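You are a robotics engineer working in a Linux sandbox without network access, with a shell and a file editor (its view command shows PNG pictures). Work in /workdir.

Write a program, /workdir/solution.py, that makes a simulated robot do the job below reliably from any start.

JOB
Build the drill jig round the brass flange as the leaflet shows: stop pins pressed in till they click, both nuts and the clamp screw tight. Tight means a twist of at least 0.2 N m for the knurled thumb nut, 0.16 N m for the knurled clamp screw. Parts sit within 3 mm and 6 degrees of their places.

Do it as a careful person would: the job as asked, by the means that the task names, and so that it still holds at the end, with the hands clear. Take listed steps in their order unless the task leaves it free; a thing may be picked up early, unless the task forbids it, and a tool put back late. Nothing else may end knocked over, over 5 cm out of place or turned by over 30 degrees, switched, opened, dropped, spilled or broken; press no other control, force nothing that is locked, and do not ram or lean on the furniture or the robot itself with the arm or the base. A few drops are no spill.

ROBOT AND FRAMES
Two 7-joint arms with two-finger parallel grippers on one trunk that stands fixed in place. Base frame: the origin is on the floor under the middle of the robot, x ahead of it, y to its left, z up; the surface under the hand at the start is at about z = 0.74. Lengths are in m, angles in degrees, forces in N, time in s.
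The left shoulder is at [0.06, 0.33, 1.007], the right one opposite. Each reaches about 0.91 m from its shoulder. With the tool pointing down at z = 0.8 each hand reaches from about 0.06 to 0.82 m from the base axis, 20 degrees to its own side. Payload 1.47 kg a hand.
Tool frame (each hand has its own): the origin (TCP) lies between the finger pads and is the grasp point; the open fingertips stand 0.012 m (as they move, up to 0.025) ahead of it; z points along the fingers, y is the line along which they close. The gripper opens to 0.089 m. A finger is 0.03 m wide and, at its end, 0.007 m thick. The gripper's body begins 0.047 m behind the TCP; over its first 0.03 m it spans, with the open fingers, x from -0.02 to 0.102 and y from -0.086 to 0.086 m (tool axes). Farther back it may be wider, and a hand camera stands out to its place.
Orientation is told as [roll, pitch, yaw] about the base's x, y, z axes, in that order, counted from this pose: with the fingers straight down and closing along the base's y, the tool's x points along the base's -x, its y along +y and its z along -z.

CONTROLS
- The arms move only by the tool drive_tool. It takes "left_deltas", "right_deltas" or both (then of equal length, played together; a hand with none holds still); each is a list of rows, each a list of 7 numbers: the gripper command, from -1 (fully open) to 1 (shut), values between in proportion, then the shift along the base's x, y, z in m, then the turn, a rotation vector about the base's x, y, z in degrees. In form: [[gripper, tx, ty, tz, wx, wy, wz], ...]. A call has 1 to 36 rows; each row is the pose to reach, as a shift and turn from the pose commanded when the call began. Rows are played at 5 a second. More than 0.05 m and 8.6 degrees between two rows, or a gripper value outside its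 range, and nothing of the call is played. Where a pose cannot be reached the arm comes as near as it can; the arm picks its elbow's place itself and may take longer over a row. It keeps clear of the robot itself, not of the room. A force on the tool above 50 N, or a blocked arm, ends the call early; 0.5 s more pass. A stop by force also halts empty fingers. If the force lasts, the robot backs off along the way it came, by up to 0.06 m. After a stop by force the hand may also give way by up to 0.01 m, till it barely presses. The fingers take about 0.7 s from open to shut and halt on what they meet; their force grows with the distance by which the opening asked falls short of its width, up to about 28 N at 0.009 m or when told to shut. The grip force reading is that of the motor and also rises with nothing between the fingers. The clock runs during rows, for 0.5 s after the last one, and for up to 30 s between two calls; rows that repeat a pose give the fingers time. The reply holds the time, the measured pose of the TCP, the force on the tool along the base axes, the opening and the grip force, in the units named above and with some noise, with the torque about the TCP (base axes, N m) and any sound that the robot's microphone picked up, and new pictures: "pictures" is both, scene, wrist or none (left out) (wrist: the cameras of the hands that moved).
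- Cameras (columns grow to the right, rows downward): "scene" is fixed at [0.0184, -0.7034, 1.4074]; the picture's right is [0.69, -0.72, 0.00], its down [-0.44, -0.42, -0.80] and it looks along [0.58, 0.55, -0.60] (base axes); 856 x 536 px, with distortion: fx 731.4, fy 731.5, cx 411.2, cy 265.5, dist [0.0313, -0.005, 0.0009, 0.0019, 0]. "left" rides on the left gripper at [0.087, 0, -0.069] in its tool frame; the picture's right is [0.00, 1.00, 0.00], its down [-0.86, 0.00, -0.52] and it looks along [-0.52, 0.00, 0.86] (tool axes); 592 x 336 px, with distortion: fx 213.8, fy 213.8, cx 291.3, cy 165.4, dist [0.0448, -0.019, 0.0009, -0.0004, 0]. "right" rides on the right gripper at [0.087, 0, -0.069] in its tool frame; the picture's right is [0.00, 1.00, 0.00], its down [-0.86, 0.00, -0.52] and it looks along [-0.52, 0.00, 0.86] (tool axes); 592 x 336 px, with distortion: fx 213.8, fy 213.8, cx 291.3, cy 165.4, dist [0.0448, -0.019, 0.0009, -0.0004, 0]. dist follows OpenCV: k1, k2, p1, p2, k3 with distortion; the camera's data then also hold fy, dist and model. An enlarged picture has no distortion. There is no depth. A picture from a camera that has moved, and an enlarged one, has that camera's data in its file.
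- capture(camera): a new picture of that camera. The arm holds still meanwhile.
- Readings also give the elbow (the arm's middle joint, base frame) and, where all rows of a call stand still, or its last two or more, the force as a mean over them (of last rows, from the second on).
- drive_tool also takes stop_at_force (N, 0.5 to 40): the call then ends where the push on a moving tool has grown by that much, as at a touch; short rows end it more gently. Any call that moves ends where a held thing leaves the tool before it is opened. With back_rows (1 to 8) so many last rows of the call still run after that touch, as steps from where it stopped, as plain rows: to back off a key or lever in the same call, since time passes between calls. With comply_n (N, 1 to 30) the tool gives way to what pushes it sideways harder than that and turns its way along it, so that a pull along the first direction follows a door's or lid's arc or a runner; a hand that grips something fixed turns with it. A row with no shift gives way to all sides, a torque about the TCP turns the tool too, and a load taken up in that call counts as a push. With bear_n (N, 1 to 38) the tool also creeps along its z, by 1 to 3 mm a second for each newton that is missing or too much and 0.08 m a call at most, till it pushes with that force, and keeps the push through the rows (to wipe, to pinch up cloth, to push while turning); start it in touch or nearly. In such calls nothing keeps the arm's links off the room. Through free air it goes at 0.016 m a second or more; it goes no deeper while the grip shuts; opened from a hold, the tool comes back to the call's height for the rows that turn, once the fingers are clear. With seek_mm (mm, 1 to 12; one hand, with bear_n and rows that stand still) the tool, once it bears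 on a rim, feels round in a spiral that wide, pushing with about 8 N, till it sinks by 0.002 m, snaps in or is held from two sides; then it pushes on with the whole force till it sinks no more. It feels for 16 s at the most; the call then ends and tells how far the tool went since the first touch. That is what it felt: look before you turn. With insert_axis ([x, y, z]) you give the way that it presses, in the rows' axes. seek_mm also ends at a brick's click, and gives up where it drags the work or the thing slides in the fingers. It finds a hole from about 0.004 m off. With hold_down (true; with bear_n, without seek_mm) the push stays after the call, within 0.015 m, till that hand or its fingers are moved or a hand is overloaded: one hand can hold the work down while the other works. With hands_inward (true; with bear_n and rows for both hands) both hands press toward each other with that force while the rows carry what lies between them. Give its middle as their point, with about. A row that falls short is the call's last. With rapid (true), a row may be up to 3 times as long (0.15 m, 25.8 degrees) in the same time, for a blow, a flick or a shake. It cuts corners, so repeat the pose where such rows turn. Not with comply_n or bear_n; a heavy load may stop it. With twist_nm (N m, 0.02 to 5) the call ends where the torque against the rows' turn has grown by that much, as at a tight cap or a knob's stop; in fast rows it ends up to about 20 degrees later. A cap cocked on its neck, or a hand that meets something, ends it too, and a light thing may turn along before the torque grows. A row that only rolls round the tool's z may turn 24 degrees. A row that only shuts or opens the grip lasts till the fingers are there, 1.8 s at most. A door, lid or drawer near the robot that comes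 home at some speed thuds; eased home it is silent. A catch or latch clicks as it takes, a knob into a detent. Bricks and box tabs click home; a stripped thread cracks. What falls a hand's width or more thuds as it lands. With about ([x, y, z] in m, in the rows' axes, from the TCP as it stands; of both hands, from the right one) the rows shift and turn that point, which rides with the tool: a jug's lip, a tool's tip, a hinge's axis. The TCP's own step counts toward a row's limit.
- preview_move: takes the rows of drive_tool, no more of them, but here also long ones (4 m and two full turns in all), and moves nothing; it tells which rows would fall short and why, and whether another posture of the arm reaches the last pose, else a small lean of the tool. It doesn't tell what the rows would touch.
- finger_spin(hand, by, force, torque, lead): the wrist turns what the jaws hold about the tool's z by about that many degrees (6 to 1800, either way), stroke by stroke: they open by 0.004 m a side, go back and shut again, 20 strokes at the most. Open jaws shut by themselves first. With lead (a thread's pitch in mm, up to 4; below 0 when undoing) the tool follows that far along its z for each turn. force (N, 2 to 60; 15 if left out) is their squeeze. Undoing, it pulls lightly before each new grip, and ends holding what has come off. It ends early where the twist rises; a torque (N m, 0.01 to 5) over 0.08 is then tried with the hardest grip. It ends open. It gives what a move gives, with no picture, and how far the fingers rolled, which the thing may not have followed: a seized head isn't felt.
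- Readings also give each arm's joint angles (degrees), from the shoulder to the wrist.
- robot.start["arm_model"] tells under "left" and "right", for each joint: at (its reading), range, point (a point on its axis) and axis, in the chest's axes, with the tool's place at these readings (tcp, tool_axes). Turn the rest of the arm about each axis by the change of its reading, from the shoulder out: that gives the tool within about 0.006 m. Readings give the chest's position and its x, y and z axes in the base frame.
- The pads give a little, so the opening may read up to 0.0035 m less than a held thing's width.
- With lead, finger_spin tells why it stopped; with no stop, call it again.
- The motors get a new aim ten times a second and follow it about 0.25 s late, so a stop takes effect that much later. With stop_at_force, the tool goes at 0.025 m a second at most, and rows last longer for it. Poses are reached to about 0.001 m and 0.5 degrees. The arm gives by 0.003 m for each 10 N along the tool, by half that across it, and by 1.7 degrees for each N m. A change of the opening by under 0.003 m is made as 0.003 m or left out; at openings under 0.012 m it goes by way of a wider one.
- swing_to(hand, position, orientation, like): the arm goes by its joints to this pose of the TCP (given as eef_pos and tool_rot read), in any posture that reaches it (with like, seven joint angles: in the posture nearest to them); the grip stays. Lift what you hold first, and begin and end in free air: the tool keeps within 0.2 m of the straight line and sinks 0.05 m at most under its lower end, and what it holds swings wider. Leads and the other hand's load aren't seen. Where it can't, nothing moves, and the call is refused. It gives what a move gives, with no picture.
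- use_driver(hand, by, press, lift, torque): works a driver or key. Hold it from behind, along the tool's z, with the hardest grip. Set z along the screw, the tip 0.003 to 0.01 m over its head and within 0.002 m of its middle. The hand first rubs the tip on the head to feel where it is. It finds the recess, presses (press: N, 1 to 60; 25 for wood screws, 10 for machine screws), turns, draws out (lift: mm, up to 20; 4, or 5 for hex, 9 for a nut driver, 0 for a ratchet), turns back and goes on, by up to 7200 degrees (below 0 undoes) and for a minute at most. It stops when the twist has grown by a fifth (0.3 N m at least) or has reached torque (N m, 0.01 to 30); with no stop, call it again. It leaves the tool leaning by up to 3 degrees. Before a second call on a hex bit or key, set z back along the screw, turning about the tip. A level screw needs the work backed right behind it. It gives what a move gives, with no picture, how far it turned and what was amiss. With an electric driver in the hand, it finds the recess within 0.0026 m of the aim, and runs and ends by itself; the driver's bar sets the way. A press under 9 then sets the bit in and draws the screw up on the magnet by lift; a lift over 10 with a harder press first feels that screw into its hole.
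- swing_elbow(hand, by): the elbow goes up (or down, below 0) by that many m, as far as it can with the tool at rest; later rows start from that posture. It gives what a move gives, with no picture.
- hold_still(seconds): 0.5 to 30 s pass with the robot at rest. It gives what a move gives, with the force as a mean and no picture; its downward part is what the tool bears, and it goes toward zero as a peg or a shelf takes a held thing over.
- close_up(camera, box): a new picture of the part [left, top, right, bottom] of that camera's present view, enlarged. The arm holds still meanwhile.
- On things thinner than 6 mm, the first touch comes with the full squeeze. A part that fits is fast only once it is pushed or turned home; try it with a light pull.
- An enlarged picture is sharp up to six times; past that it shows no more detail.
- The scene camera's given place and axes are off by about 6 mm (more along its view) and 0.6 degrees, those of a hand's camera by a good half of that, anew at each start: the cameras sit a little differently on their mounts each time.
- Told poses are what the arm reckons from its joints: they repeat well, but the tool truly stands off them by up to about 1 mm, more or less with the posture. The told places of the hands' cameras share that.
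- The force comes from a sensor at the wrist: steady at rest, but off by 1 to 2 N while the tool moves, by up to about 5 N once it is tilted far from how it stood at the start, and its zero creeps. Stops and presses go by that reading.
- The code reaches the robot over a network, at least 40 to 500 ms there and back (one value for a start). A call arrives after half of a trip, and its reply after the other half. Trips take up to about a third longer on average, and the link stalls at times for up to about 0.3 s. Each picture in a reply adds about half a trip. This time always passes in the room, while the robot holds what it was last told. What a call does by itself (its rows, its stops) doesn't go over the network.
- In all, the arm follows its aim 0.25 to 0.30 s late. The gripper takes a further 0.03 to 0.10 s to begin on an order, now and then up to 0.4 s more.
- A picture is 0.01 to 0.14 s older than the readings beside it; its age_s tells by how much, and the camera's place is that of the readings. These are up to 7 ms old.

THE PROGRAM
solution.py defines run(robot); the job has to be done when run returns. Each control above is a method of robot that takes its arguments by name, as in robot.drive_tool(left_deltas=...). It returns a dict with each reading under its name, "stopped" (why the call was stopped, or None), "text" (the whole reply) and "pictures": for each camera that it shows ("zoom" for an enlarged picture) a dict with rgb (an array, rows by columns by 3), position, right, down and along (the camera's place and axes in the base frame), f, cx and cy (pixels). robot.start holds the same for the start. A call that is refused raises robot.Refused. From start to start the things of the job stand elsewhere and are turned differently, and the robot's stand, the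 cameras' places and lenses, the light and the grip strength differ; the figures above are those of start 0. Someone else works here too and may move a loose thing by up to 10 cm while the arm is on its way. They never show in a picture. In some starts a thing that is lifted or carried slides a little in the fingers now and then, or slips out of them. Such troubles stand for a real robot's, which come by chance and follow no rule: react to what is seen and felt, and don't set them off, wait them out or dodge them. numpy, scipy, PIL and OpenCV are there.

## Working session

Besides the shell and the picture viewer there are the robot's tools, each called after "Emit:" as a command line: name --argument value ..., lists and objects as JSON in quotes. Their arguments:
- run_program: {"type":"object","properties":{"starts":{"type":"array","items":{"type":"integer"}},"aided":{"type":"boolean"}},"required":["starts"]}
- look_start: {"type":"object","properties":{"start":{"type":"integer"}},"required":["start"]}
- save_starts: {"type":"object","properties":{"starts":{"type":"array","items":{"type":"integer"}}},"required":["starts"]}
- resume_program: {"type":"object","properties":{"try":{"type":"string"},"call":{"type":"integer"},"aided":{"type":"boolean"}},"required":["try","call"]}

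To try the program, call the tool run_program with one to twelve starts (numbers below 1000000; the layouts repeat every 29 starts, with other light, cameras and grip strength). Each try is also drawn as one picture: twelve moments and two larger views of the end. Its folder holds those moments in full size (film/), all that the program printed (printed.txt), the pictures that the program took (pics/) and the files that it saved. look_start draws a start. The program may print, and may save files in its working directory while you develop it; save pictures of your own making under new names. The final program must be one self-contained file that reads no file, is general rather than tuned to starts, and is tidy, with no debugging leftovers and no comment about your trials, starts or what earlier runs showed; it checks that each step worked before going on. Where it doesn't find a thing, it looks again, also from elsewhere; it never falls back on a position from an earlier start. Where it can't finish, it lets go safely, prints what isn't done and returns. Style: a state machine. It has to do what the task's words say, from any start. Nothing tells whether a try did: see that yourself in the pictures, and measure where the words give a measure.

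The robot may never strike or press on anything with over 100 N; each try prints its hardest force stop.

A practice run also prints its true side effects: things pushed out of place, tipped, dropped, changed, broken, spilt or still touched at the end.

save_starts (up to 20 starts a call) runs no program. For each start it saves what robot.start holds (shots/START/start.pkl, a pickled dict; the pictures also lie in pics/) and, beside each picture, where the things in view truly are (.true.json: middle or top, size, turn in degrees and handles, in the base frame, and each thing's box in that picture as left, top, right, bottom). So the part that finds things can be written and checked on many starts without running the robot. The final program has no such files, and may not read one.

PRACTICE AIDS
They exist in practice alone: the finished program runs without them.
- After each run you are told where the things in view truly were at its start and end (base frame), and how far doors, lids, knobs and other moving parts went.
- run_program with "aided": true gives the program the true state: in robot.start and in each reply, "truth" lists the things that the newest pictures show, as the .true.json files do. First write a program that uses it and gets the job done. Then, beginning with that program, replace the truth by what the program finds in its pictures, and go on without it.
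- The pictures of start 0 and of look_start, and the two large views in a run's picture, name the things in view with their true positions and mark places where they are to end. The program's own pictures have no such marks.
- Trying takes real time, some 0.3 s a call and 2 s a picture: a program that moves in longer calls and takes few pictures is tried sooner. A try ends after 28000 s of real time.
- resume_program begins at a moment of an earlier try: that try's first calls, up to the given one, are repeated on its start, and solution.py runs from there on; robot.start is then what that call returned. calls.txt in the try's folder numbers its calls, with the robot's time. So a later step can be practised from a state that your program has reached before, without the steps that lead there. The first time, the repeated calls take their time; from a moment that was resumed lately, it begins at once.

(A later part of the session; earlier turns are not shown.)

```bash
cd /workdir; ls runs/004_start0 runs/004_start0/*/; cat runs/004_start0/calls.txt; head -c 5000 runs/004_start0/printed.txt
```

```text
runs/004_start0:
calls.txt
film
film.png
pics
printed.txt
solution.py

runs/004_start0/film/:
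00_0s.png
01_0s.png
02_0s.png
03_2s.png
04_2s.png
05_2s.png
06_2s.png
07_2s.png
08_2s.png
09_5s.png
10_5s.png
11_5s.png

runs/004_start0/pics/:
000_left.json
000_left.png
000_right.json
000_right.png
000_scene.json
000_scene.png
001_left.json
001_left.png
001_right.json
001_right.png
001_scene.json
001_scene.png
002_zoom.json
002_zoom.png
003_zoom.json
003_zoom.png
004_zoom.json
004_zoom.png
005_zoom.json
005_zoom.png
006_zoom.json
006_zoom.png
007_zoom.json
007_zoom.png
008_zoom.json
008_zoom.png
009_zoom.json
009_zoom.png
010_zoom.json
010_zoom.png
011_zoom.json
011_zoom.png
1 2.2 s drive_tool
2 2.7 s close_up
3 2.9 s close_up
4 3.1 s close_up
5 3.4 s close_up
6 3.6 s close_up
7 3.9 s close_up
8 4.2 s close_up
9 4.4 s close_up
10 4.7 s close_up
11 4.9 s close_up
dict_keys(['stopped', 'text', 'clock', 'left_eef_pos', 'left_tool_rot', 'left_ft_force', 'left_moment', 'left_gripper_width', 'left_grip_force', 'left_joint angles', 'left_elbow', 'right_eef_pos', 'right_tool_rot', 'right_ft_force', 'right_moment', 'right_gripper_width', 'right_grip_force', 'right_joint angles', 'right_elbow', 'chest position', 'chest axes', 'truth', 'pictures', 'arm_model'])
{'name': 'jig base', 'centre': [0.545, -0.233, 0.78], 'size': [0.17, 0.1, 0.08], 'yaw': -90.0, 'tilt': 0, 'foot_top_z': [0.74, 0.82]}
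{'name': 'rest bar', 'centre': [0.579, 0.038, 0.748], 'size': [0.04, 0.01, 0.016], 'yaw': -175.0, 'tilt': 0, 'foot_top_z': [0.74, 0.756]}
{'name': 'spacer pillar', 'centre': [0.611, -0.039, 0.778], 'size': [0.02, 0.02, 0.04], 'yaw': -87.0, 'tilt': 0, 'foot_top_z': [0.758, 0.798]}
{'name': 'thick washer', 'centre': [0.496, -0.388, 0.774], 'size': [0.024, 0.024, 0.004], 'yaw': -91.0, 'tilt': 0, 'foot_top_z': [0.772, 0.776]}
{'name': 'rest bar', 'centre': [0.656, -0.119, 0.748], 'size': [0.04, 0.01, 0.016], 'yaw': -62.0, 'tilt': 0, 'foot_top_z': [0.74, 0.756]}
{'name': 'spacer pillar', 'centre': [0.413, -0.077, 0.76], 'size': [0.02, 0.02, 0.04], 'yaw': 79.0, 'tilt': 0, 'foot_top_z': [0.74, 0.78]}
{'name': 'thick washer', 'centre': [0.494, -0.448, 0.774], 'size': [0.024, 0.024, 0.004], 'yaw': -91.0, 'tilt': 0, 'foot_top_z': [0.772, 0.776]}
{'name': 'centre spigot', 'centre': [0.735, -0.128, 0.752], 'size': [0.024, 0.024, 0.03], 'yaw': 180.0, 'tilt': 90, 'foot_top_z': [0.736, 0.768]}
{'name': 'brass flange', 'centre': [0.493, -0.065, 0.766], 'size': [0.08, 0.056, 0.016], 'yaw': -23.0, 'tilt': 0, 'foot_top_z': [0.758, 0.774]}
{'name': 'clamp pad', 'centre': [0.523, 0.065, 0.747], 'size': [0.031, 0.031, 0.014], 'yaw': -178.0, 'tilt': 0, 'foot_top_z': [0.74, 0.754]}
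{'name': 'drill bush', 'centre': [0.647, -0.341, 0.749], 'size': [0.021, 0.021, 0.028], 'yaw': 31.0, 'tilt': 80, 'foot_top_z': [0.734, 0.764]}
{'name': 'drill bush', 'centre': [0.39, -0.201, 0.754], 'size': [0.021, 0.021, 0.028], 'yaw': 39.0, 'tilt': 0, 'foot_top_z': [0.74, 0.768]}
{'name': 'drill bush', 'centre': [0.64, -0.509, 0.754], 'size': [0.021, 0.021, 0.028], 'yaw': -85.0, 'tilt': 0, 'foot_top_z': [0.74, 0.768]}
{'name': 'drill bush', 'centre': [0.461, -0.294, 0.754], 'size': [0.021, 0.021, 0.028], 'yaw': 20.0, 'tilt': 0, 'foot_top_z': [0.74, 0.768]}
{'name': 'bush plate', 'centre': [0.712, -0.237, 0.761], 'size': [0.16, 0.056, 0.01], 'yaw': -100.0, 'tilt': 0, 'foot_top_z': [0.756, 0.766]}
{'name': 'stop pin', 'centre': [0.44, -0.145, 0.746], 'size': [0.012, 0.012, 0.038], 'yaw': -22.0, 'tilt': 90, 'foot_top_z': [0.74, 0.752]}
['Refused', '__class__', '__copy__', '__deepcopy__', '__delattr__', '__dict__', '__dir__', '__doc__', '__eq__', '__firstlineno__', '__format__', '__ge__', '__getattr__', '__getattribute__', '__getstate__', '__gt__', '__hash__', '__init__', '__init_subclass__', '__le__', '__lt__', '__module__', '__ne__', '__new__', '__reduce__', '__reduce_ex__', '__repr__', '__setattr__', '__sizeof__', '__static_attributes__', '__str__', '__subclasshook__', '__weakref__', '_answer', '_n', 'start']
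clock: 2.2
left_eef_pos: [0.3172, 0.2818, 1.0437]
left_tool_rot: [-0.1, 0.0, 0.0]
left_ft_force: [0.1, 0.1, 0.2]
left_moment: [-0.01, 0.0, 0.0]
left_gripper_width: 0.0889
left_grip_force: 0.0
left_joint angles: [22.1, -44.1, -7.9, 140.5, -5.5, 83.3, -162.9]
left_elbow: [-0.092, 0.3989, 1.2539]
right_eef_pos: [0.2599, -0.5087, 1.0621]
right_tool_rot: [0.1, 0.0, 0.0]
right_ft_force: [-0.1, 0.4, -0.1]
right_moment: [-0.06, -0.02, 0.01]
right_gripper_width: 0.0889
right_grip_force: 0.1
right_joint angles: [-61.4, -43.1, 13.0, 136.3, 8.9, 86.2, 127.6]
right_elbow: [-0.0079, -0.1811, 1.256]
left joints allow a turn about the tool's z of: [100.0, -360.0]
right joints allow a turn about the tool's z of: [130.0, -360.0]
chest position: [0.0, 0.0001, 1.0069]
chest axes: [[1.0, 0.0, 0.0], [0.0, 1.0, 0.0], [0.0, 0.0, 1.0]]
1.63 times; it has an f, cx and cy of its own
{'position': array([ 0.0184, -0.7034,  1.4074]), 'right': array([ 0.6904, -0.7234,  0.    ]), 'down': array([-0.4371, -0.4171, -0.7968]), 'along': array([ 0.5764,  0.5501, -0.6042]), 'f': 1192.3, 'cx': 136.0, 'cy': 366.4, 'age_s': 0.073, 'rgb': (537, 856, 3)}
4.89 times; it has an f, cx and cy of its own
{'position': array([ 0.0184, -0.7034,  1.4074]), 'right': array([ 0.6904, -0.7234,  0.    ]), 'down': array([-0.4371, -0.4171, -0.7968]), 'along': array([ 0.5764,  0.5501, -0.6042]), 'f': 3573.2, 'cx': -512.8, 'cy': 1049.4, 'age_s': 0.057, 'rgb': (537, 856, 3)}
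4.90 times; it has an f, cx and cy of its own
{'position': array([ 0.0184, -0.7034,  1.4074]), 'right': array([ 0.6904, -0.7234,  0.    ]), 'down': array([-0.4371, -0.4171, -0.7968]), 'along': array([ 0.5764,  0.5501, -0.6042]), 'f': 3581.3, 'cx': -1189.2, 'cy': 902.9, 'age_s': 0.087, 'rgb': (537, 856, 3)}
4.88 times; it has an f, cx and cy of its own
{'position': array([ 0.0184, -0.7034,  1.4074]), 'right': array([ 0.
```

View /workdir/runs/004_start0/pics/002_zoom.png

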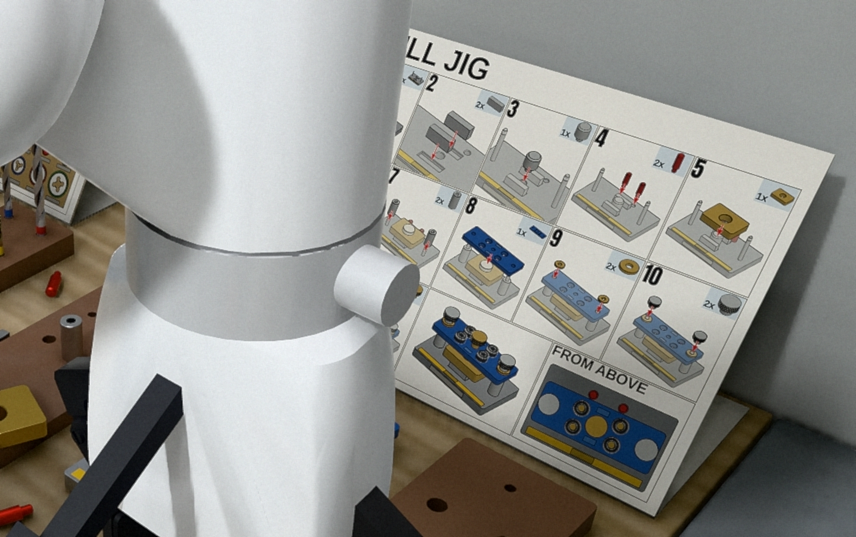

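View /workdir/runs/004_start0/pics/004_zoom.png

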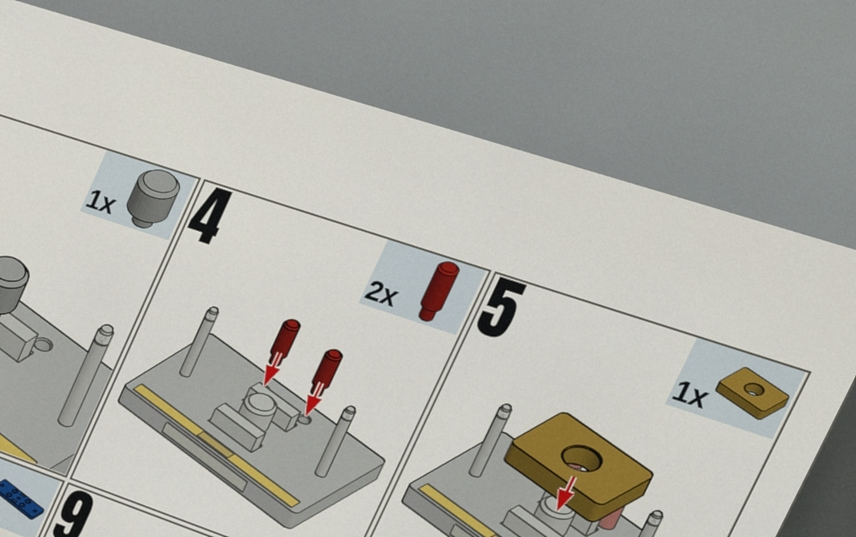

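View /workdir/runs/004_start0/pics/001_scene.png

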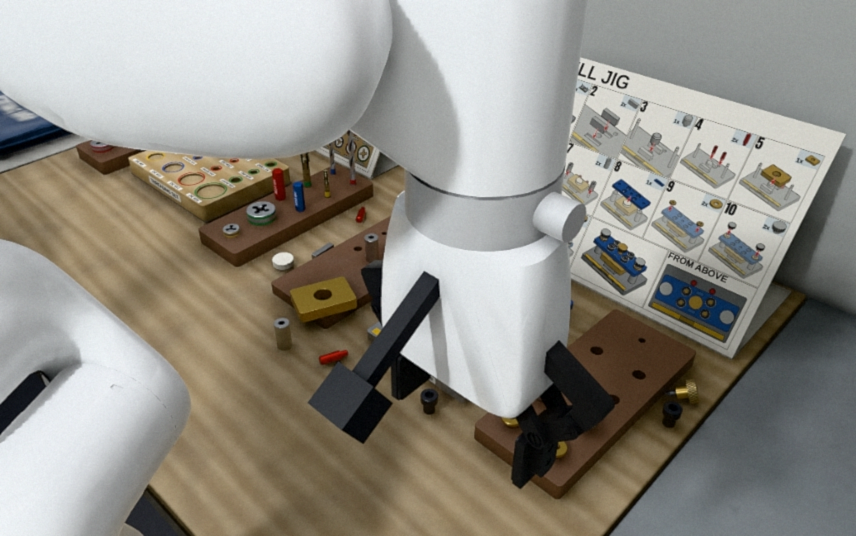

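```bash
cd /workdir; cat > solution.py <<'E'
import numpy as np
from PIL import Image
def goto(robot,r,hand,p,g=-1,pictures='none'):
    d=np.array(p)-np.array(r[hand+'_eef_pos']); n=int(np.ceil(np.linalg.norm(d)/0.04))
    return robot.drive_tool(**{hand+'_deltas':[[g,*(d*i/n),0,0,0] for i in range(1,n+1)]},pictures=pictures)
def run(robot):
    r=robot.start
    r=goto(robot,r,'left',[0.3,0.4,1.1])
    r=goto(robot,r,'right',[0.25,-0.1,1.1],pictures='both')
    for i,b in enumerate([[490,40,856,370],[520,55,660,145],[560,80,700,170],[640,110,780,200],[700,130,840,220],[490,115,630,205],[570,160,710,250],[660,190,800,280],[470,175,610,265],[560,220,700,310],[630,245,770,345],[350,270,520,410],[460,290,720,500],[260,200,480,360]]):
        r2=robot.close_up(camera='scene',box=b)
    r=goto(robot,r,'right',[0.55,-0.25,0.95],pictures='both')
    for b in [[150,0,450,170],[100,130,500,336]]:
        r2=robot.close_up(camera='right',box=b)
E
```

```text
(no output)
```

Emit:
run_program --starts '[0]' --aided true

```text
start 0: the program ran to its end; ended at 13 s after 19 calls; force stops 0; side effects: none; picture: runs/005_start0/film.png
truly, at the start (base frame, m): jig base middle [0.545, -0.233, 0.78], turned -90.0 degrees; rest bar middle [0.579, 0.038, 0.748], turned -175.0 degrees; spacer pillar middle [0.611, -0.039, 0.778], turned -87.0 degrees; thick washer middle [0.496, -0.388, 0.774], turned -91.0 degrees; rest bar middle [0.656, -0.119, 0.748], turned -62.0 degrees; spacer pillar middle [0.413, -0.077, 0.76], turned 79.0 degrees; thick washer middle [0.494, -0.448, 0.774], turned -91.0 degrees; centre spigot middle [0.735, -0.128, 0.752], turned 180.0 degrees; brass flange middle [0.493, -0.065, 0.766], turned -23.0 degrees; clamp pad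 middle [0.523, 0.065, 0.747], turned -178.0 degrees; drill bush middle [0.647, -0.341, 0.749], turned 31.0 degrees; drill bush middle [0.39, -0.201, 0.754], turned 39.0 degrees; drill bush middle [0.64, -0.509, 0.754], turned -85.0 degrees; drill bush middle [0.461, -0.294, 0.754], turned 20.0 degrees; bush plate middle [0.712, -0.237, 0.761], turned -100.0 degrees; stop pin middle [0.44, -0.145, 0.746], turned -22.0 degrees
truly, at the end (base frame, m): jig base middle [0.545, -0.233, 0.78], turned -90.0 degrees; rest bar middle [0.579, 0.038, 0.748], turned -175.0 degrees; spacer pillar middle [0.611, -0.039, 0.778], turned -87.0 degrees; thick washer middle [0.496, -0.388, 0.774], turned -91.0 degrees; rest bar middle [0.656, -0.119, 0.748], turned -62.0 degrees; spacer pillar middle [0.413, -0.077, 0.76], turned 79.0 degrees; thick washer middle [0.494, -0.448, 0.774], turned -91.0 degrees; centre spigot middle [0.735, -0.128, 0.752], turned 180.0 degrees; brass flange middle [0.493, -0.065, 0.766], turned -23.0 degrees; clamp pad middle [0.523, 0.065, 0.747], turned -178.0 degrees; drill bush middle [0.647, -0.341, 0.749], turned 31.0 degrees; drill bush middle [0.39, -0.201, 0.754], turned 39.0 degrees; drill bush middle [0.64, -0.509, 0.754], turned -85.0 degrees; drill bush middle [0.461, -0.294, 0.754], turned 20.0 degrees; bush plate middle [0.712, -0.237, 0.761], turned -100.0 degrees; stop pin middle [0.44, -0.145, 0.746], turned -22.0 degrees
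```

```bash
cd /workdir; ls runs/005_start0/pics | grep png
```

```text
000_left.png
000_right.png
000_scene.png
002_right.png
002_scene.png
003_zoom.png
004_zoom.png
005_zoom.png
006_zoom.png
007_zoom.png
008_zoom.png
009_zoom.png
010_zoom.png
011_zoom.png
012_zoom.png
013_zoom.png
014_zoom.png
015_zoom.png
016_zoom.png
017_right.png
017_scene.png
018_zoom.png
019_zoom.png
```

View /workdir/runs/005_start0/pics/002_zoom.png

```text
The path /workdir/runs/005_start0/pics/002_zoom.png does not exist. Please provide a valid path.
```

View /workdir/runs/005_start0/pics/003_zoom.png

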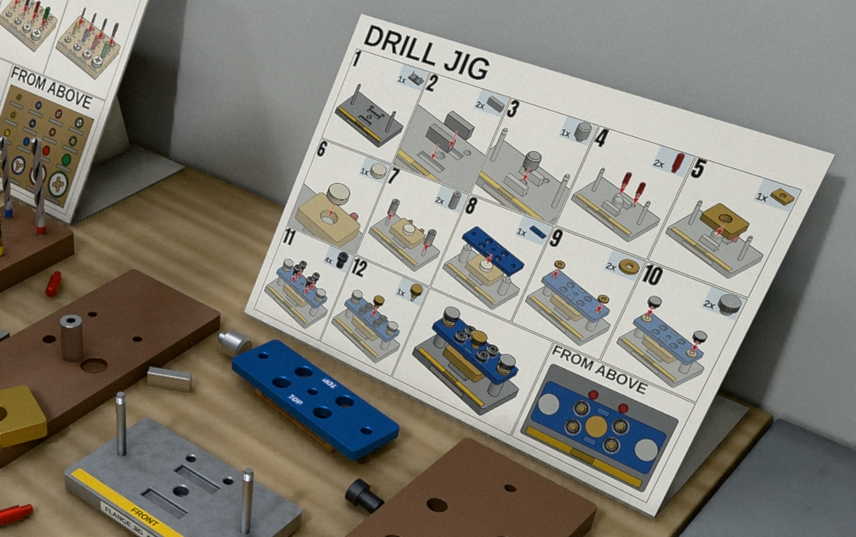

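```bash
cd /workdir; mkdir -p dev tmp; cat > dev/mont.py <<'E'
import sys
from PIL import Image
def mont(files,out,cols=2,scale=1.0):
    ims=[Image.open(f).convert('RGB') for f in files]
    ims=[i.resize((int(i.width*scale),int(i.height*scale)),Image.LANCZOS) for i in ims]
    w=max(i.width for i in ims);h=max(i.height for i in ims)
    rows=(len(ims)+cols-1)//cols
    M=Image.new('RGB',(w*cols,h*rows))
    for k,i in enumerate(ims): M.paste(i,((k%cols)*w,(k//cols)*h))
    M.save(out)
if __name__=='__main__':
    mont(sys.argv[4:],sys.argv[1],int(sys.argv[2]),float(sys.argv[3]))
E
P=runs/005_start0/pics; python3 dev/mont.py tmp/a.png 2 1 $P/004_zoom.png $P/005_zoom.png $P/008_zoom.png $P/009_zoom.png;  python3 dev/mont.py tmp/b.png 2 1 $P/010_zoom.png $P/011_zoom.png $P/012_zoom.png $P/013_zoom.png
```

```text
(no output)
```

View /workdir/tmp/a.png

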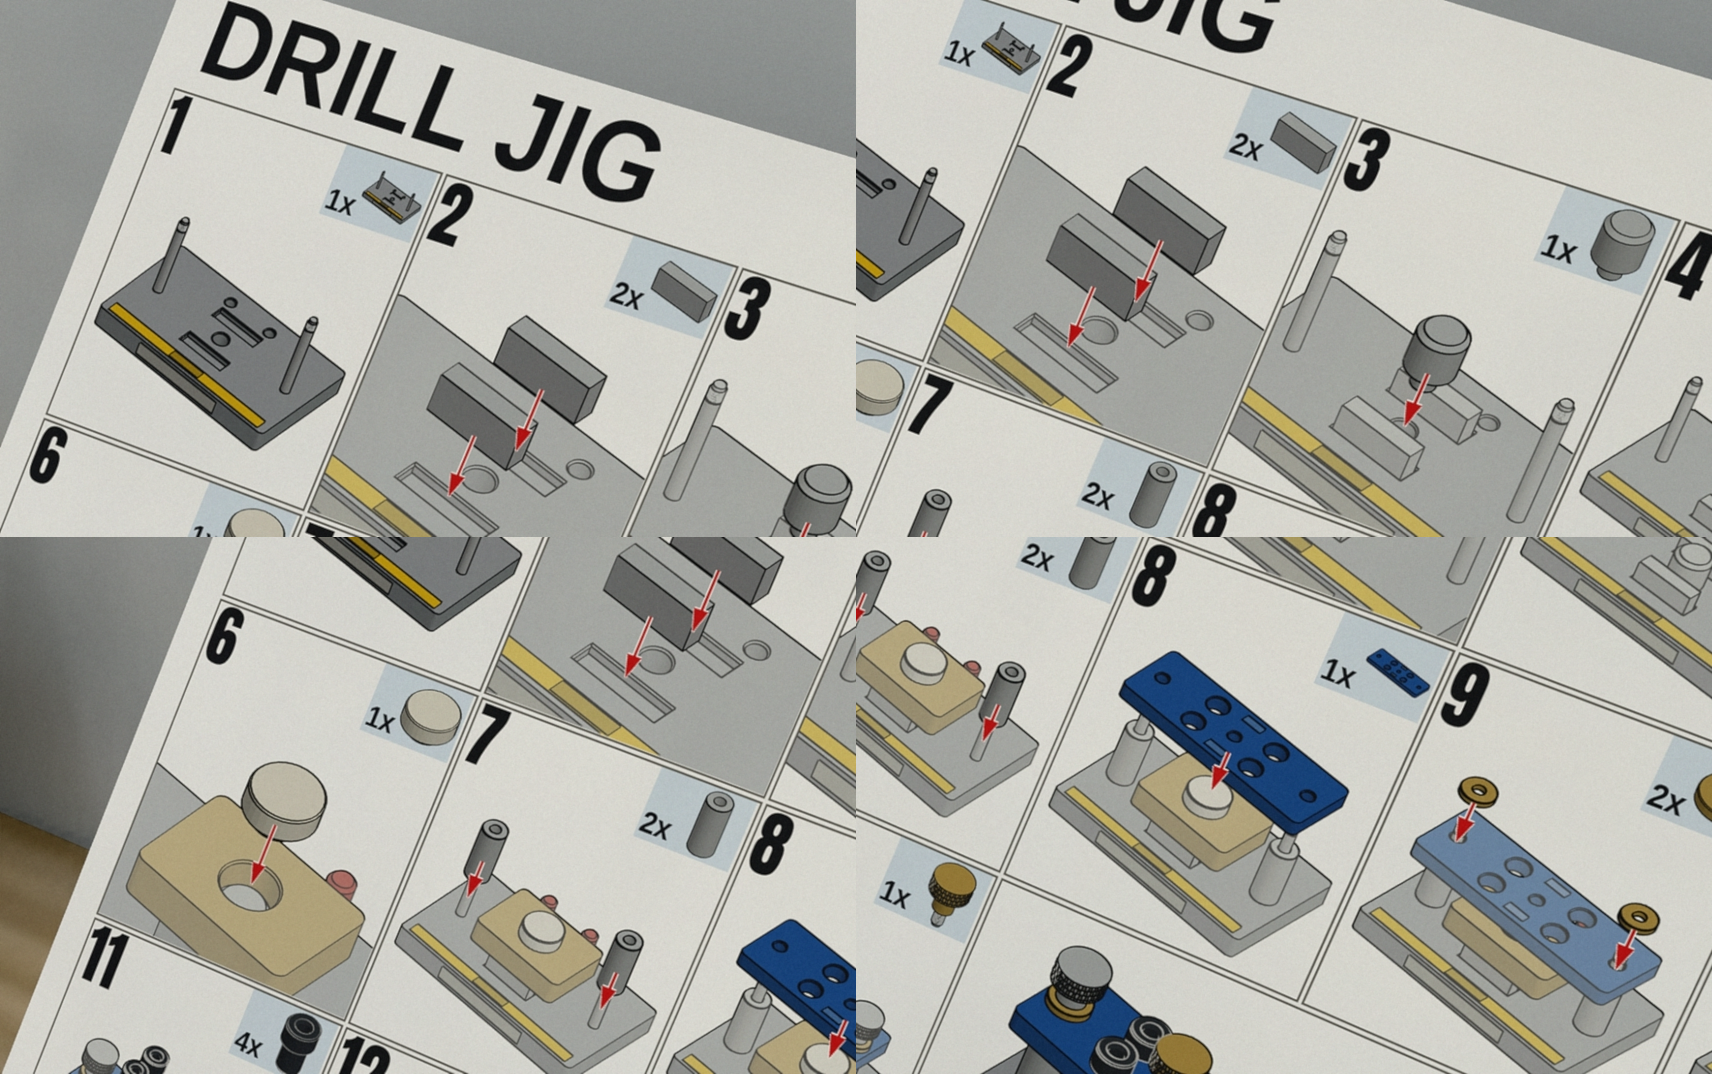

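View /workdir/tmp/b.png

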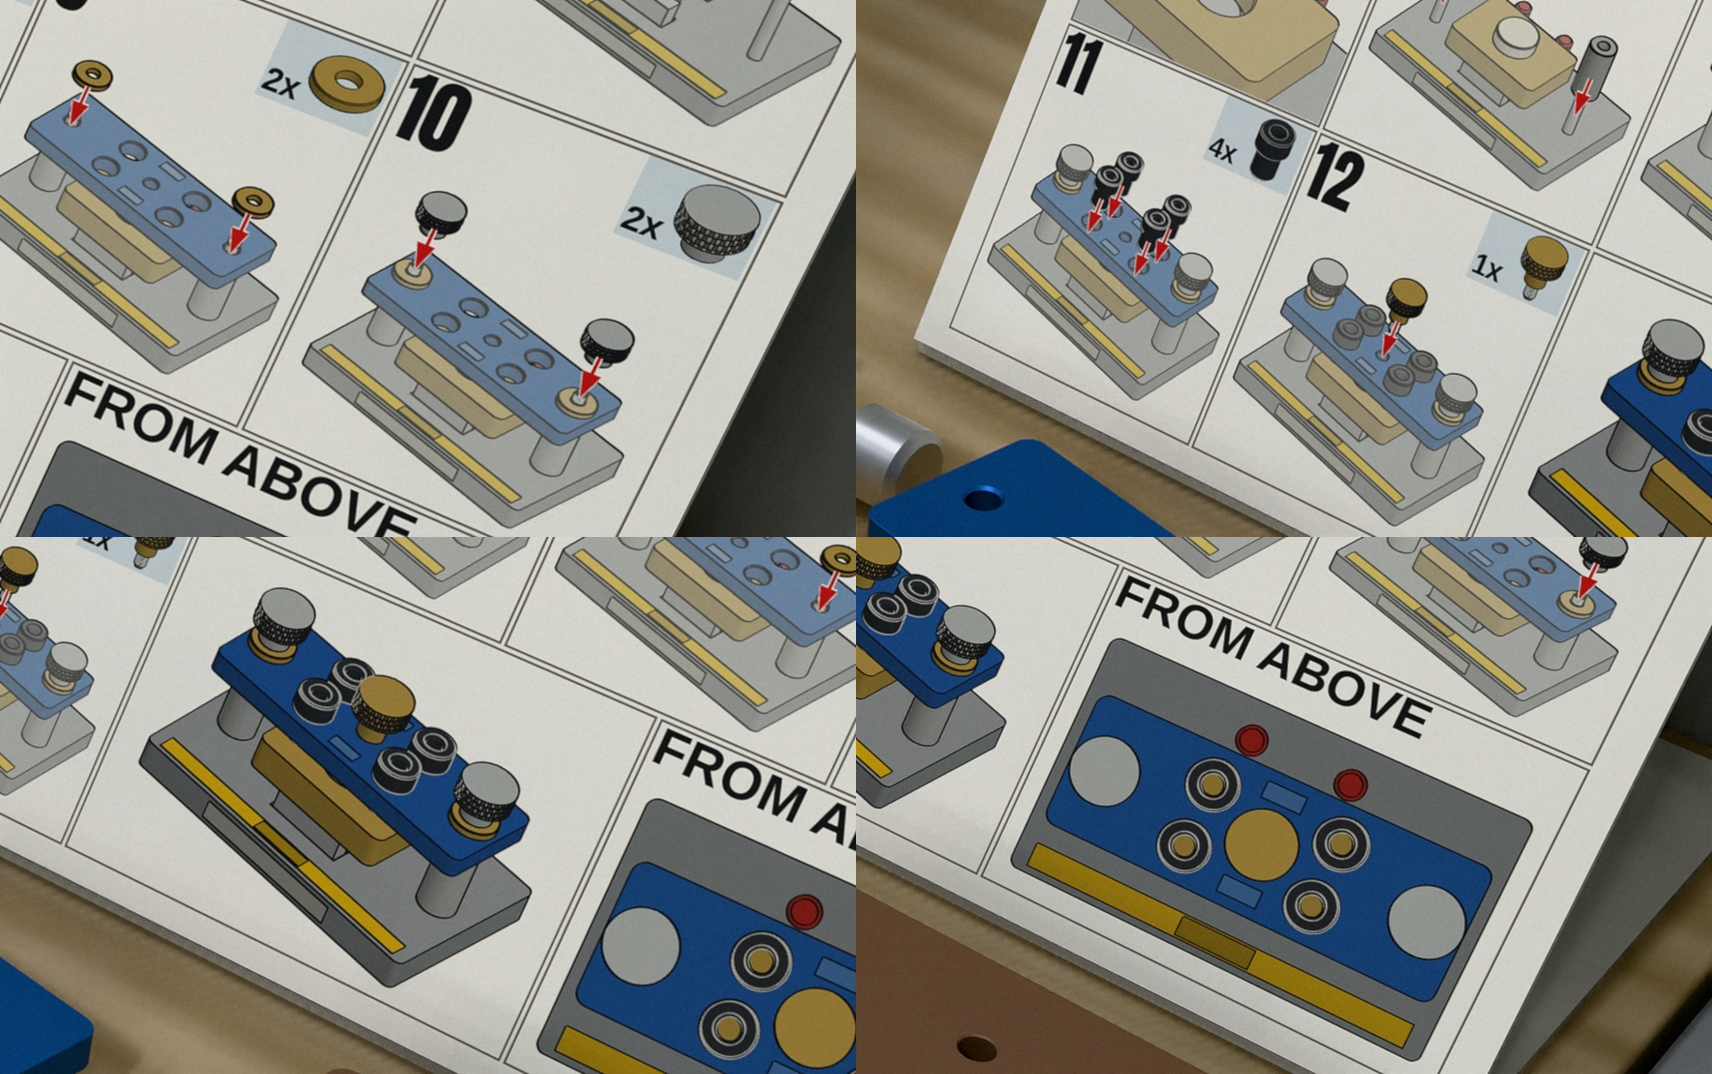

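```bash
cd /workdir; P=runs/005_start0/pics; python3 dev/mont.py tmp/a.png 2 1 $P/014_zoom.png $P/015_zoom.png $P/016_zoom.png $P/018_zoom.png; cat > /tmp/dump2.py <<'E'
import json,glob,sys,collections
import numpy as np
A=collections.defaultdict(list)
for s in range(29):
    things=[]
    for c in ['scene','right','left']:
        for t in json.load(open(f'shots/{s}/pics/000_{c}.true.json'))['things']:
            if not any(u['name']==t['name'] and u.get('centre')==t.get('centre') for u in things): things.append(t)
    for t in things: A[t['name']].append((s,t))
for n,L in A.items():
    C=np.array([t['centre'] for s,t in L])
    print(n,len(L),L[0][1]['size'],'min',C.min(0),'max',C.max(0))
    print('    ',collections.Counter((t['tilt'],t['centre'][2]) for s,t in L).most_common())
print([(s,t['centre'][:2],t['yaw']) for s,t in A['jig base']])
print([(s,t['centre'][:2],t['yaw']) for s,t in A['bush plate']])
E
python3 /tmp/dump2.py
```

```text
jig base 29 [0.17, 0.1, 0.08] min [ 0.41  -0.283  0.78 ] max [ 0.635 -0.119  0.78 ]
     [((0, 0.78), 29)]
rest bar 58 [0.04, 0.01, 0.016] min [ 0.401 -0.309  0.745] max [0.834 0.129 0.766]
     [((0, 0.748), 44), ((0, 0.766), 11), ((90, 0.745), 2), ((45, 0.759), 1)]
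spacer pillar 58 [0.02, 0.02, 0.04] min [ 0.413 -0.347  0.75 ] max [0.84  0.136 0.778]
     [((0, 0.76), 36), ((0, 0.778), 16), ((90, 0.75), 5), ((59, 0.759), 1)]
thick washer 58 [0.024, 0.024, 0.004] min [ 0.414 -0.513  0.774] max [ 0.613 -0.334  0.774]
     [((0, 0.774), 58)]
centre spigot 29 [0.024, 0.024, 0.03] min [ 0.4   -0.345  0.752] max [0.888 0.132 0.755]
     [((0, 0.755), 25), ((90, 0.752), 4)]
brass flange 29 [0.08, 0.056, 0.016] min [ 0.413 -0.352  0.748] max [0.654 0.102 0.766]
     [((0, 0.748), 9), ((0, 0.766), 8), ((27, 0.76), 2), ((14, 0.758), 1), ((16, 0.759), 1), ((20, 0.763), 1), ((18, 0.76), 1), ((17, 0.761), 1), ((15, 0.76), 1), ((25, 0.763), 1), ((13, 0.759), 1), ((24, 0.764), 1), ((14, 0.76), 1)]
clamp pad 29 [0.031, 0.031, 0.014] min [ 0.409 -0.318  0.747] max [0.859 0.127 0.76 ]
     [((0, 0.747), 27), ((34, 0.752), 1), ((0, 0.76), 1)]
drill bush 116 [0.021, 0.021, 0.028] min [ 0.303 -0.57   0.749] max [ 0.889 -0.089  0.755]
     [((0, 0.754), 110), ((80, 0.749), 4), ((9, 0.755), 1), ((10, 0.755), 1)]
bush plate 29 [0.16, 0.056, 0.01] min [ 0.662 -0.292  0.761] max [ 0.777 -0.14   0.761]
     [((0, 0.761), 29)]
stop pin 29 [0.012, 0.012, 0.038] min [ 0.349 -0.349  0.746] max [0.836 0.131 0.746]
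     [((90, 0.746), 29)]
[(0, [0.545, -0.233], -90.0), (1, [0.41, -0.28], -25.0), (2, [0.545, -0.283], -90.0), (3, [0.545, -0.233], -90.0), (4, [0.466, -0.203], -14.0), (5, [0.595, -0.183], -90.0), (6, [0.551, -0.21], 176.0), (7, [0.479, -0.202], 116.0), (8, [0.504, -0.131], -174.0), (9, [0.492, -0.201], -174.0), (10, [0.545, -0.183], -90.0), (11, [0.545, -0.233], -90.0), (12, [0.595, -0.233], -90.0), (13, [0.635, -0.142], -173.0), (14, [0.443, -0.267], -119.0), (15, [0.595, -0.183], -90.0), (16, [0.595, -0.183], -90.0), (17, [0.595, -0.183], -90.0), (18, [0.545, -0.283], -90.0), (19, [0.545, -0.212], 151.0), (20, [0.545, -0.183], -90.0), (21, [0.418, -0.222], -116.0), (22, [0.547, -0.198], -5.0), (23, [0.496, -0.119], 0.0), (24, [0.545, -0.233], -90.0), (25, [0.595, -0.233], -90.0), (26, [0.537, -0.205], -83.0), (27, [0.556, -0.219], 83.0), (28, [0.545, -0.183], -90.0)]
[(0, [0.712, -0.237], -100.0), (1, [0.72, -0.278], -96.0), (2, [0.688, -0.264], -88.0), (3, [0.713, -0.216], -110.0), (4, [0.769, -0.184], -88.0), (5, [0.757, -0.168], -107.0), (6, [0.702, -0.182], -89.0), (7, [0.695, -0.183], -90.0), (8, [0.745, -0.183], -90.0), (9, [0.758, -0.166], -95.0), (10, [0.706, -0.169], -93.0), (11, [0.699, -0.247], -91.0), (12, [0.745, -0.233], -90.0), (13, [0.777, -0.14], -87.0), (14, [0.726, -0.292], -96.0), (15, [0.768, -0.183], -84.0), (16, [0.751, -0.202], -92.0), (17, [0.743, -0.181], -91.0), (18, [0.672, -0.264], -84.0), (19, [0.724, -0.242], -107.0), (20, [0.699, -0.184], -90.0), (21, [0.695, -0.233], -90.0), (22, [0.698, -0.244], -88.0), (23, [0.745, -0.183], -90.0), (24, [0.691, -0.252], -90.0), (25, [0.745, -0.233], -90.0), (26, [0.745, -0.183], -90.0), (27, [0.662, -0.245], -91.0), (28, [0.708, -0.182], -112.0)]
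```

View /workdir/tmp/a.png

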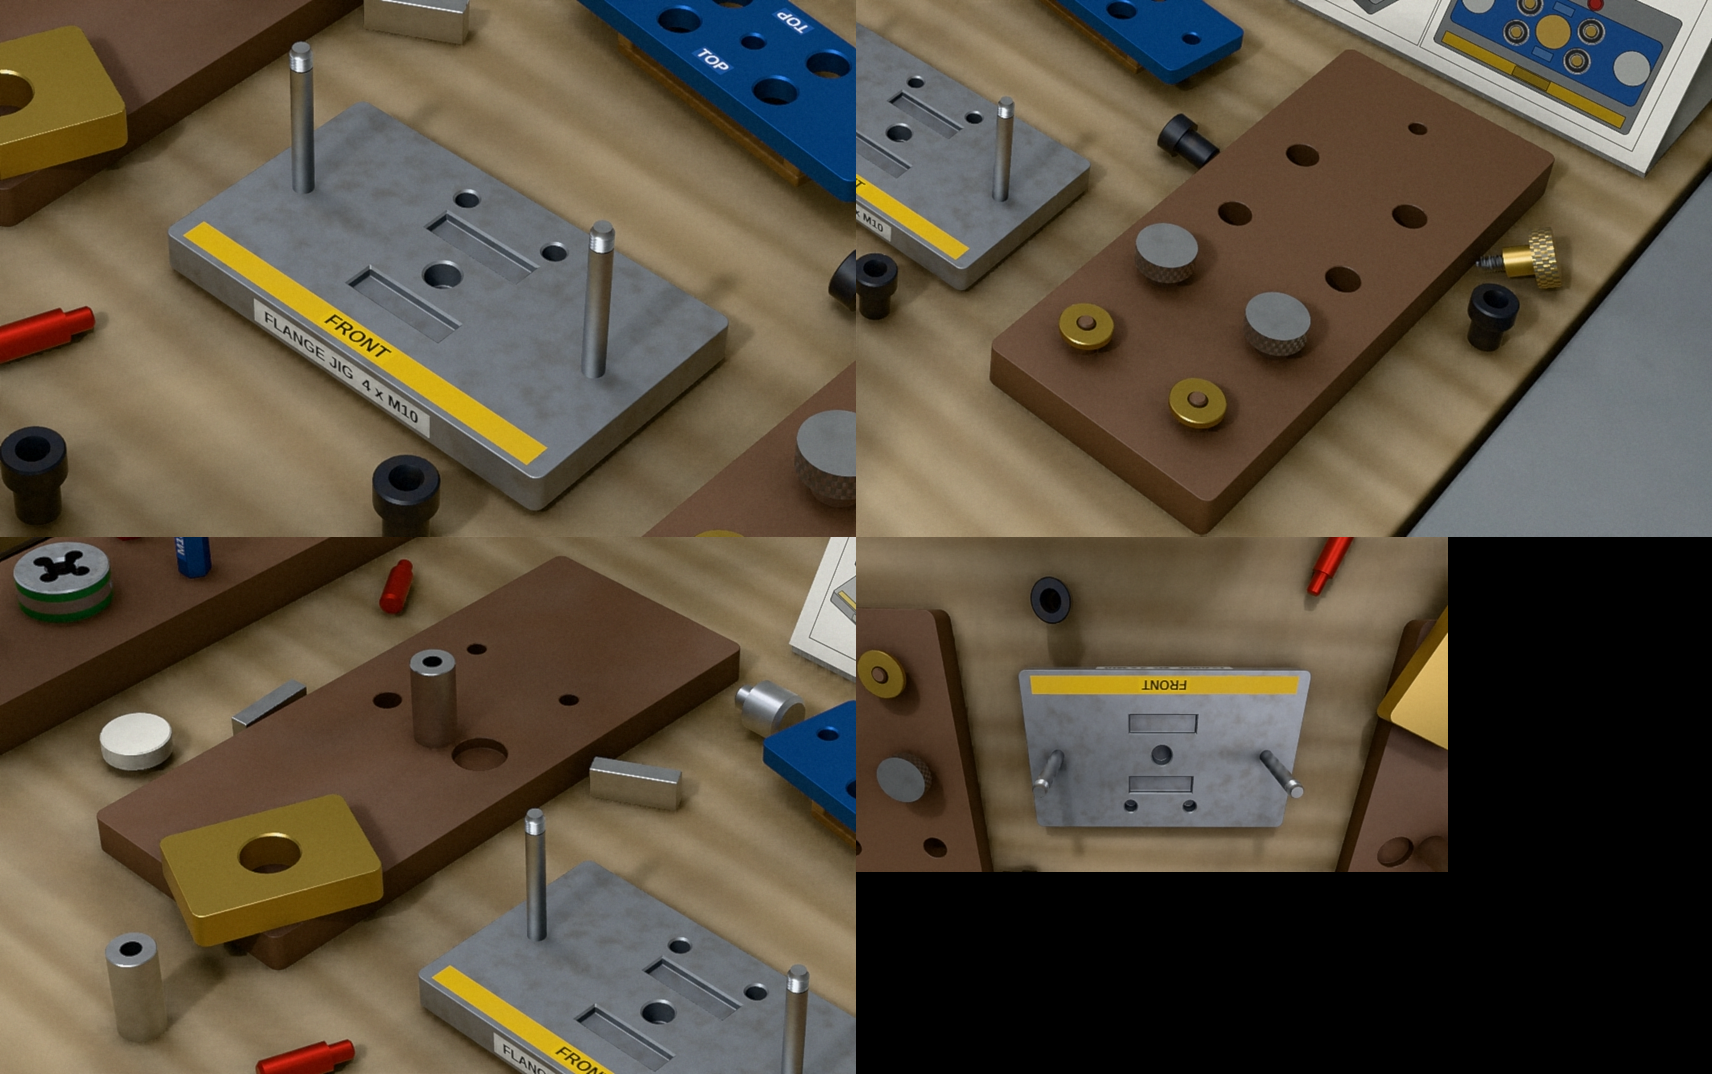

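```bash
cd /workdir; cat > /tmp/m.py <<'E'
import pickle
from PIL import Image,ImageDraw
for k in range(0,29,9):
    M=Image.new('RGB',(640*3,400*3))
    for j,s in enumerate(range(k,min(k+9,29))):
        d=pickle.load(open(f'shots/{s}/start.pkl','rb'))
        im=Image.fromarray(d['pictures']['scene']['rgb']).crop((180,110,820,510))
        ImageDraw.Draw(im).text((5,5),str(s),fill=(255,255,0),font_size=24)
        M.paste(im,((j%3)*640,(j//3)*400))
    M.save(f'tmp/lay{k}.png')
for s in range(32):
    d=pickle.load(open(f'shots/{s}/start.pkl','rb'))
    p=d['pictures']
    print(s,p['scene']['position'],p['scene']['along'],p['scene']['f'],p['scene']['rgb'].shape,p['right']['f'],p['right']['rgb'].shape,p['left']['f'],d['right_eef_pos'],d['left_eef_pos'],d['chest position'])
E
python3 /tmp/m.py
```

```text
0 [ 0.0184 -0.7034  1.4074] [ 0.5764  0.5501 -0.6042] 731.4 (536, 856, 3) 213.8 (336, 592, 3) 213.8 [0.4002, -0.3687, 1.0625] [0.4572, 0.0713, 1.0441] [0.0, 0.0001, 1.0069]
1 [-0.014  -0.8648  1.4418] [ 0.5125  0.6084 -0.606 ] 731.4 (536, 856, 3) 213.8 (336, 592, 3) 213.8 [0.4658, -0.4391, 1.0796] [0.4626, -0.0074, 1.0013] [-0.0001, 0.0002, 1.0071]
2 [ 0.3576 -0.9256  1.489 ] [ 0.1376  0.6877 -0.7129] 731.4 (536, 856, 3) 213.8 (336, 592, 3) 213.8 [0.4141, -0.4787, 1.0735] [0.46, -0.0453, 0.9746] [-0.0, 0.0, 1.007]
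3 [ 0.358  -0.8556  1.4516] [ 0.1275  0.7276 -0.674 ] 678.2 (536, 856, 3) 213.8 (336, 592, 3) 213.8 [0.4393, -0.3824, 1.0362] [0.3854, 0.0694, 1.0919] [-0.0002, -0.0001, 1.0072]
4 [ 0.2009 -0.0636  1.744 ] [ 0.3699 -0.079  -0.9257] 616.8 (536, 856, 3) 213.8 (336, 592, 3) 213.8 [0.4678, -0.4161, 0.9863] [0.5566, 0.0235, 1.0031] [0.0, 0.0, 1.0071]
5 [ 0.2648 -0.8651  1.4499] [ 0.2783  0.7427 -0.6091] 683.1 (536, 856, 3) 213.8 (336, 592, 3) 213.8 [0.4096, -0.2133, 1.0277] [0.3843, 0.074, 1.0678] [0.0, 0.0001, 1.0071]
6 [ 0.1995 -0.7926  1.3305] [ 0.3514  0.7115 -0.6085] 641.3 (536, 856, 3) 213.8 (336, 592, 3) 213.8 [0.4708, -0.308, 1.0389] [0.4583, 0.07, 0.9837] [-0.0, 0.0002, 1.0069]
7 [ 0.3277 -0.7964  1.3878] [ 0.2295  0.7494 -0.621 ] 668.0 (536, 856, 3) 213.8 (336, 592, 3) 213.8 [0.3591, -0.2915, 1.0846] [0.4531, 0.0944, 1.0378] [0.0002, 0.0001, 1.0069]
8 [0.3671 0.3292 1.6428] [ 0.1881 -0.5169 -0.8351] 731.4 (536, 856, 3) 213.8 (336, 592, 3) 213.8 [0.4291, -0.318, 1.0276] [0.3831, 0.08, 1.063] [0.0001, 0.0001, 1.007]
9 [0.2047 0.9032 1.5826] [ 0.2748 -0.7787 -0.564 ] 731.4 (536, 856, 3) 213.8 (336, 592, 3) 213.8 [0.4454, -0.4406, 1.0262] [0.4615, 0.0373, 0.9991] [0.0, -0.0001, 1.0069]
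10 [ 0.3121 -0.8929  1.4502] [ 0.1813  0.73   -0.6589] 731.4 (536, 856, 3) 213.8 (336, 592, 3) 213.8 [0.4745, -0.3986, 1.0808] [0.388, 0.0522, 1.089] [0.0001, 0.0, 1.007]
11 [ 0.1814 -0.1469  1.7138] [ 0.3984 -0.0468 -0.916 ] 725.4 (536, 856, 3) 213.8 (336, 592, 3) 213.8 [0.4378, -0.4687, 1.0326] [0.5348, 0.023, 1.0328] [-0.0001, 0.0, 1.0068]
12 [ 0.3163 -0.7021  1.6222] [ 0.2539  0.5039 -0.8256] 731.4 (536, 856, 3) 213.8 (336, 592, 3) 213.8 [0.3585, -0.2922, 1.0899] [0.448, 0.1163, 1.0387] [-0.0001, 0.0002, 1.0072]
13 [ 0.4932 -0.6452  1.6   ] [ 0.2399  0.5407 -0.8063] 605.9 (536, 856, 3) 213.8 (336, 592, 3) 213.8 [0.405, -0.226, 1.0479] [0.3816, 0.087, 1.0567] [-0.0001, 0.0001, 1.007]
14 [ 0.1307 -0.9508  1.3777] [ 0.4312  0.7172 -0.5474] 731.4 (536, 856, 3) 213.8 (336, 592, 3) 213.8 [0.4487, -0.4575, 0.9921] [0.5222, 0.0106, 1.0277] [0.0001, 0.0, 1.0072]
15 [ 0.3543 -0.8683  1.3924] [ 0.2527  0.7687 -0.5875] 683.4 (536, 856, 3) 213.8 (336, 592, 3) 213.8 [0.4049, -0.2239, 1.0609] [0.4564, 0.0747, 1.0484] [0.0001, 0.0001, 1.0071]
16 [ 0.3744 -0.8476  1.5103] [ 0.2582  0.7087 -0.6565] 708.8 (536, 856, 3) 213.8 (336, 592, 3) 213.8 [0.4131, -0.2094, 1.0209] [0.3856, 0.0679, 1.058] [0.0002, 0.0001, 1.0072]
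17 [ 0.4559 -0.6708  1.6178] [ 0.0969  0.5727 -0.814 ] 604.5 (536, 856, 3) 213.8 (336, 592, 3) 213.8 [0.4558, -0.2614, 0.9968] [0.4591, 0.0612, 1.0414] [0.0001, -0.0002, 1.007]
18 [ 0.3515 -0.9641  1.4077] [ 0.2071  0.7612 -0.6146] 647.0 (536, 856, 3) 213.8 (336, 592, 3) 213.8 [0.3994, -0.4195, 1.04] [0.3896, -0.031, 1.0812] [0.0001, -0.0001, 1.0071]
19 [ 0.1843 -0.8863  1.3774] [ 0.3308  0.7194 -0.6108] 668.2 (536, 856, 3) 213.8 (336, 592, 3) 213.8 [0.3666, -0.2824, 1.0906] [0.3843, 0.0751, 1.0913] [0.0001, -0.0001, 1.007]
20 [ 0.1894 -0.0608  1.7533] [ 0.3331 -0.0605 -0.941 ] 606.9 (536, 856, 3) 213.8 (336, 592, 3) 213.8 [0.4394, -0.3229, 1.0047] [0.4471, 0.1187, 1.0379] [0.0, 0.0, 1.0071]
21 [0.2857 0.5045 1.4331] [ 0.2942 -0.7433 -0.6007] 672.7 (536, 856, 3) 213.8 (336, 592, 3) 213.8 [0.4386, -0.4676, 1.0345] [0.4627, -0.011, 1.0521] [0.0, 0.0001, 1.007]
22 [0.3792 0.4603 1.4146] [ 0.0974 -0.7592 -0.6435] 603.1 (536, 856, 3) 213.8 (336, 592, 3) 213.8 [0.3757, -0.3168, 1.092] [0.3908, 0.0248, 1.0925] [-0.0, -0.0001, 1.007]
23 [0.3172 0.1022 1.7509] [ 0.2073 -0.3059 -0.9292] 662.5 (536, 856, 3) 213.8 (336, 592, 3) 213.8 [0.461, -0.3253, 0.9956] [0.3744, 0.1167, 1.0911] [0.0002, 0.0001, 1.0071]
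24 [ 0.1449 -0.8568  1.3495] [ 0.4107  0.7193 -0.5603] 724.6 (536, 856, 3) 213.8 (336, 592, 3) 213.8 [0.4276, -0.3005, 1.0479] [0.4534, 0.0938, 1.0313] [0.0001, -0.0, 1.007]
25 [0.4195 0.3093 1.6326] [ 0.2532 -0.4744 -0.8431] 648.9 (536, 856, 3) 213.8 (336, 592, 3) 213.8 [0.4659, -0.3513, 1.0353] [0.3901, 0.0314, 1.0521] [-0.0001, 0.0001, 1.007]
26 [ 0.3077 -0.8711  1.4521] [ 0.2568  0.726  -0.6379] 731.4 (536, 856, 3) 213.8 (336, 592, 3) 213.8 [0.4189, -0.3312, 1.0697] [0.4598, 0.0489, 1.0169] [0.0, -0.0001, 1.007]
27 [ 0.14   -0.8977  1.4025] [ 0.4872  0.6798 -0.5481] 731.4 (536, 856, 3) 213.8 (336, 592, 3) 213.8 [0.3678, -0.2808, 1.0862] [0.4599, 0.0537, 1.0086] [0.0, -0.0, 1.0069]
28 [ 0.246  -0.1704  1.838 ] [ 0.2284  0.0054 -0.9736] 611.2 (536, 856, 3) 213.8 (336, 592, 3) 213.8 [0.4429, -0.4143, 1.0621] [0.4627, 0.0247, 1.006] [0.0001, 0.0, 1.0071]
29 [0.2827 0.4084 1.4501] [ 0.356  -0.6366 -0.6841] 689.8 (536, 856, 3) 213.8 (336, 592, 3) 213.8 [0.4936, -0.4072, 1.0084] [0.4623, 0.0239, 1.1045] [-0.0, -0.0, 1.007]
30 [ 0.2694 -0.9041  1.5632] [ 0.1815  0.6354 -0.7506] 731.4 (536, 856, 3) 213.8 (336, 592, 3) 213.8 [0.4811, -0.4043, 1.0131] [0.3906, 0.0287, 1.0671] [0.0001, 0.0001, 1.0069]
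31 [ 0.1563 -0.8999  1.9243] [ 0.2925  0.4891 -0.8217] 731.4 (536, 856, 3) 213.8 (336, 592, 3) 213.8 [0.3775, -0.5318, 1.0819] [0.3902, -0.0321, 1.073] [0.0001, -0.0, 1.0072]
```

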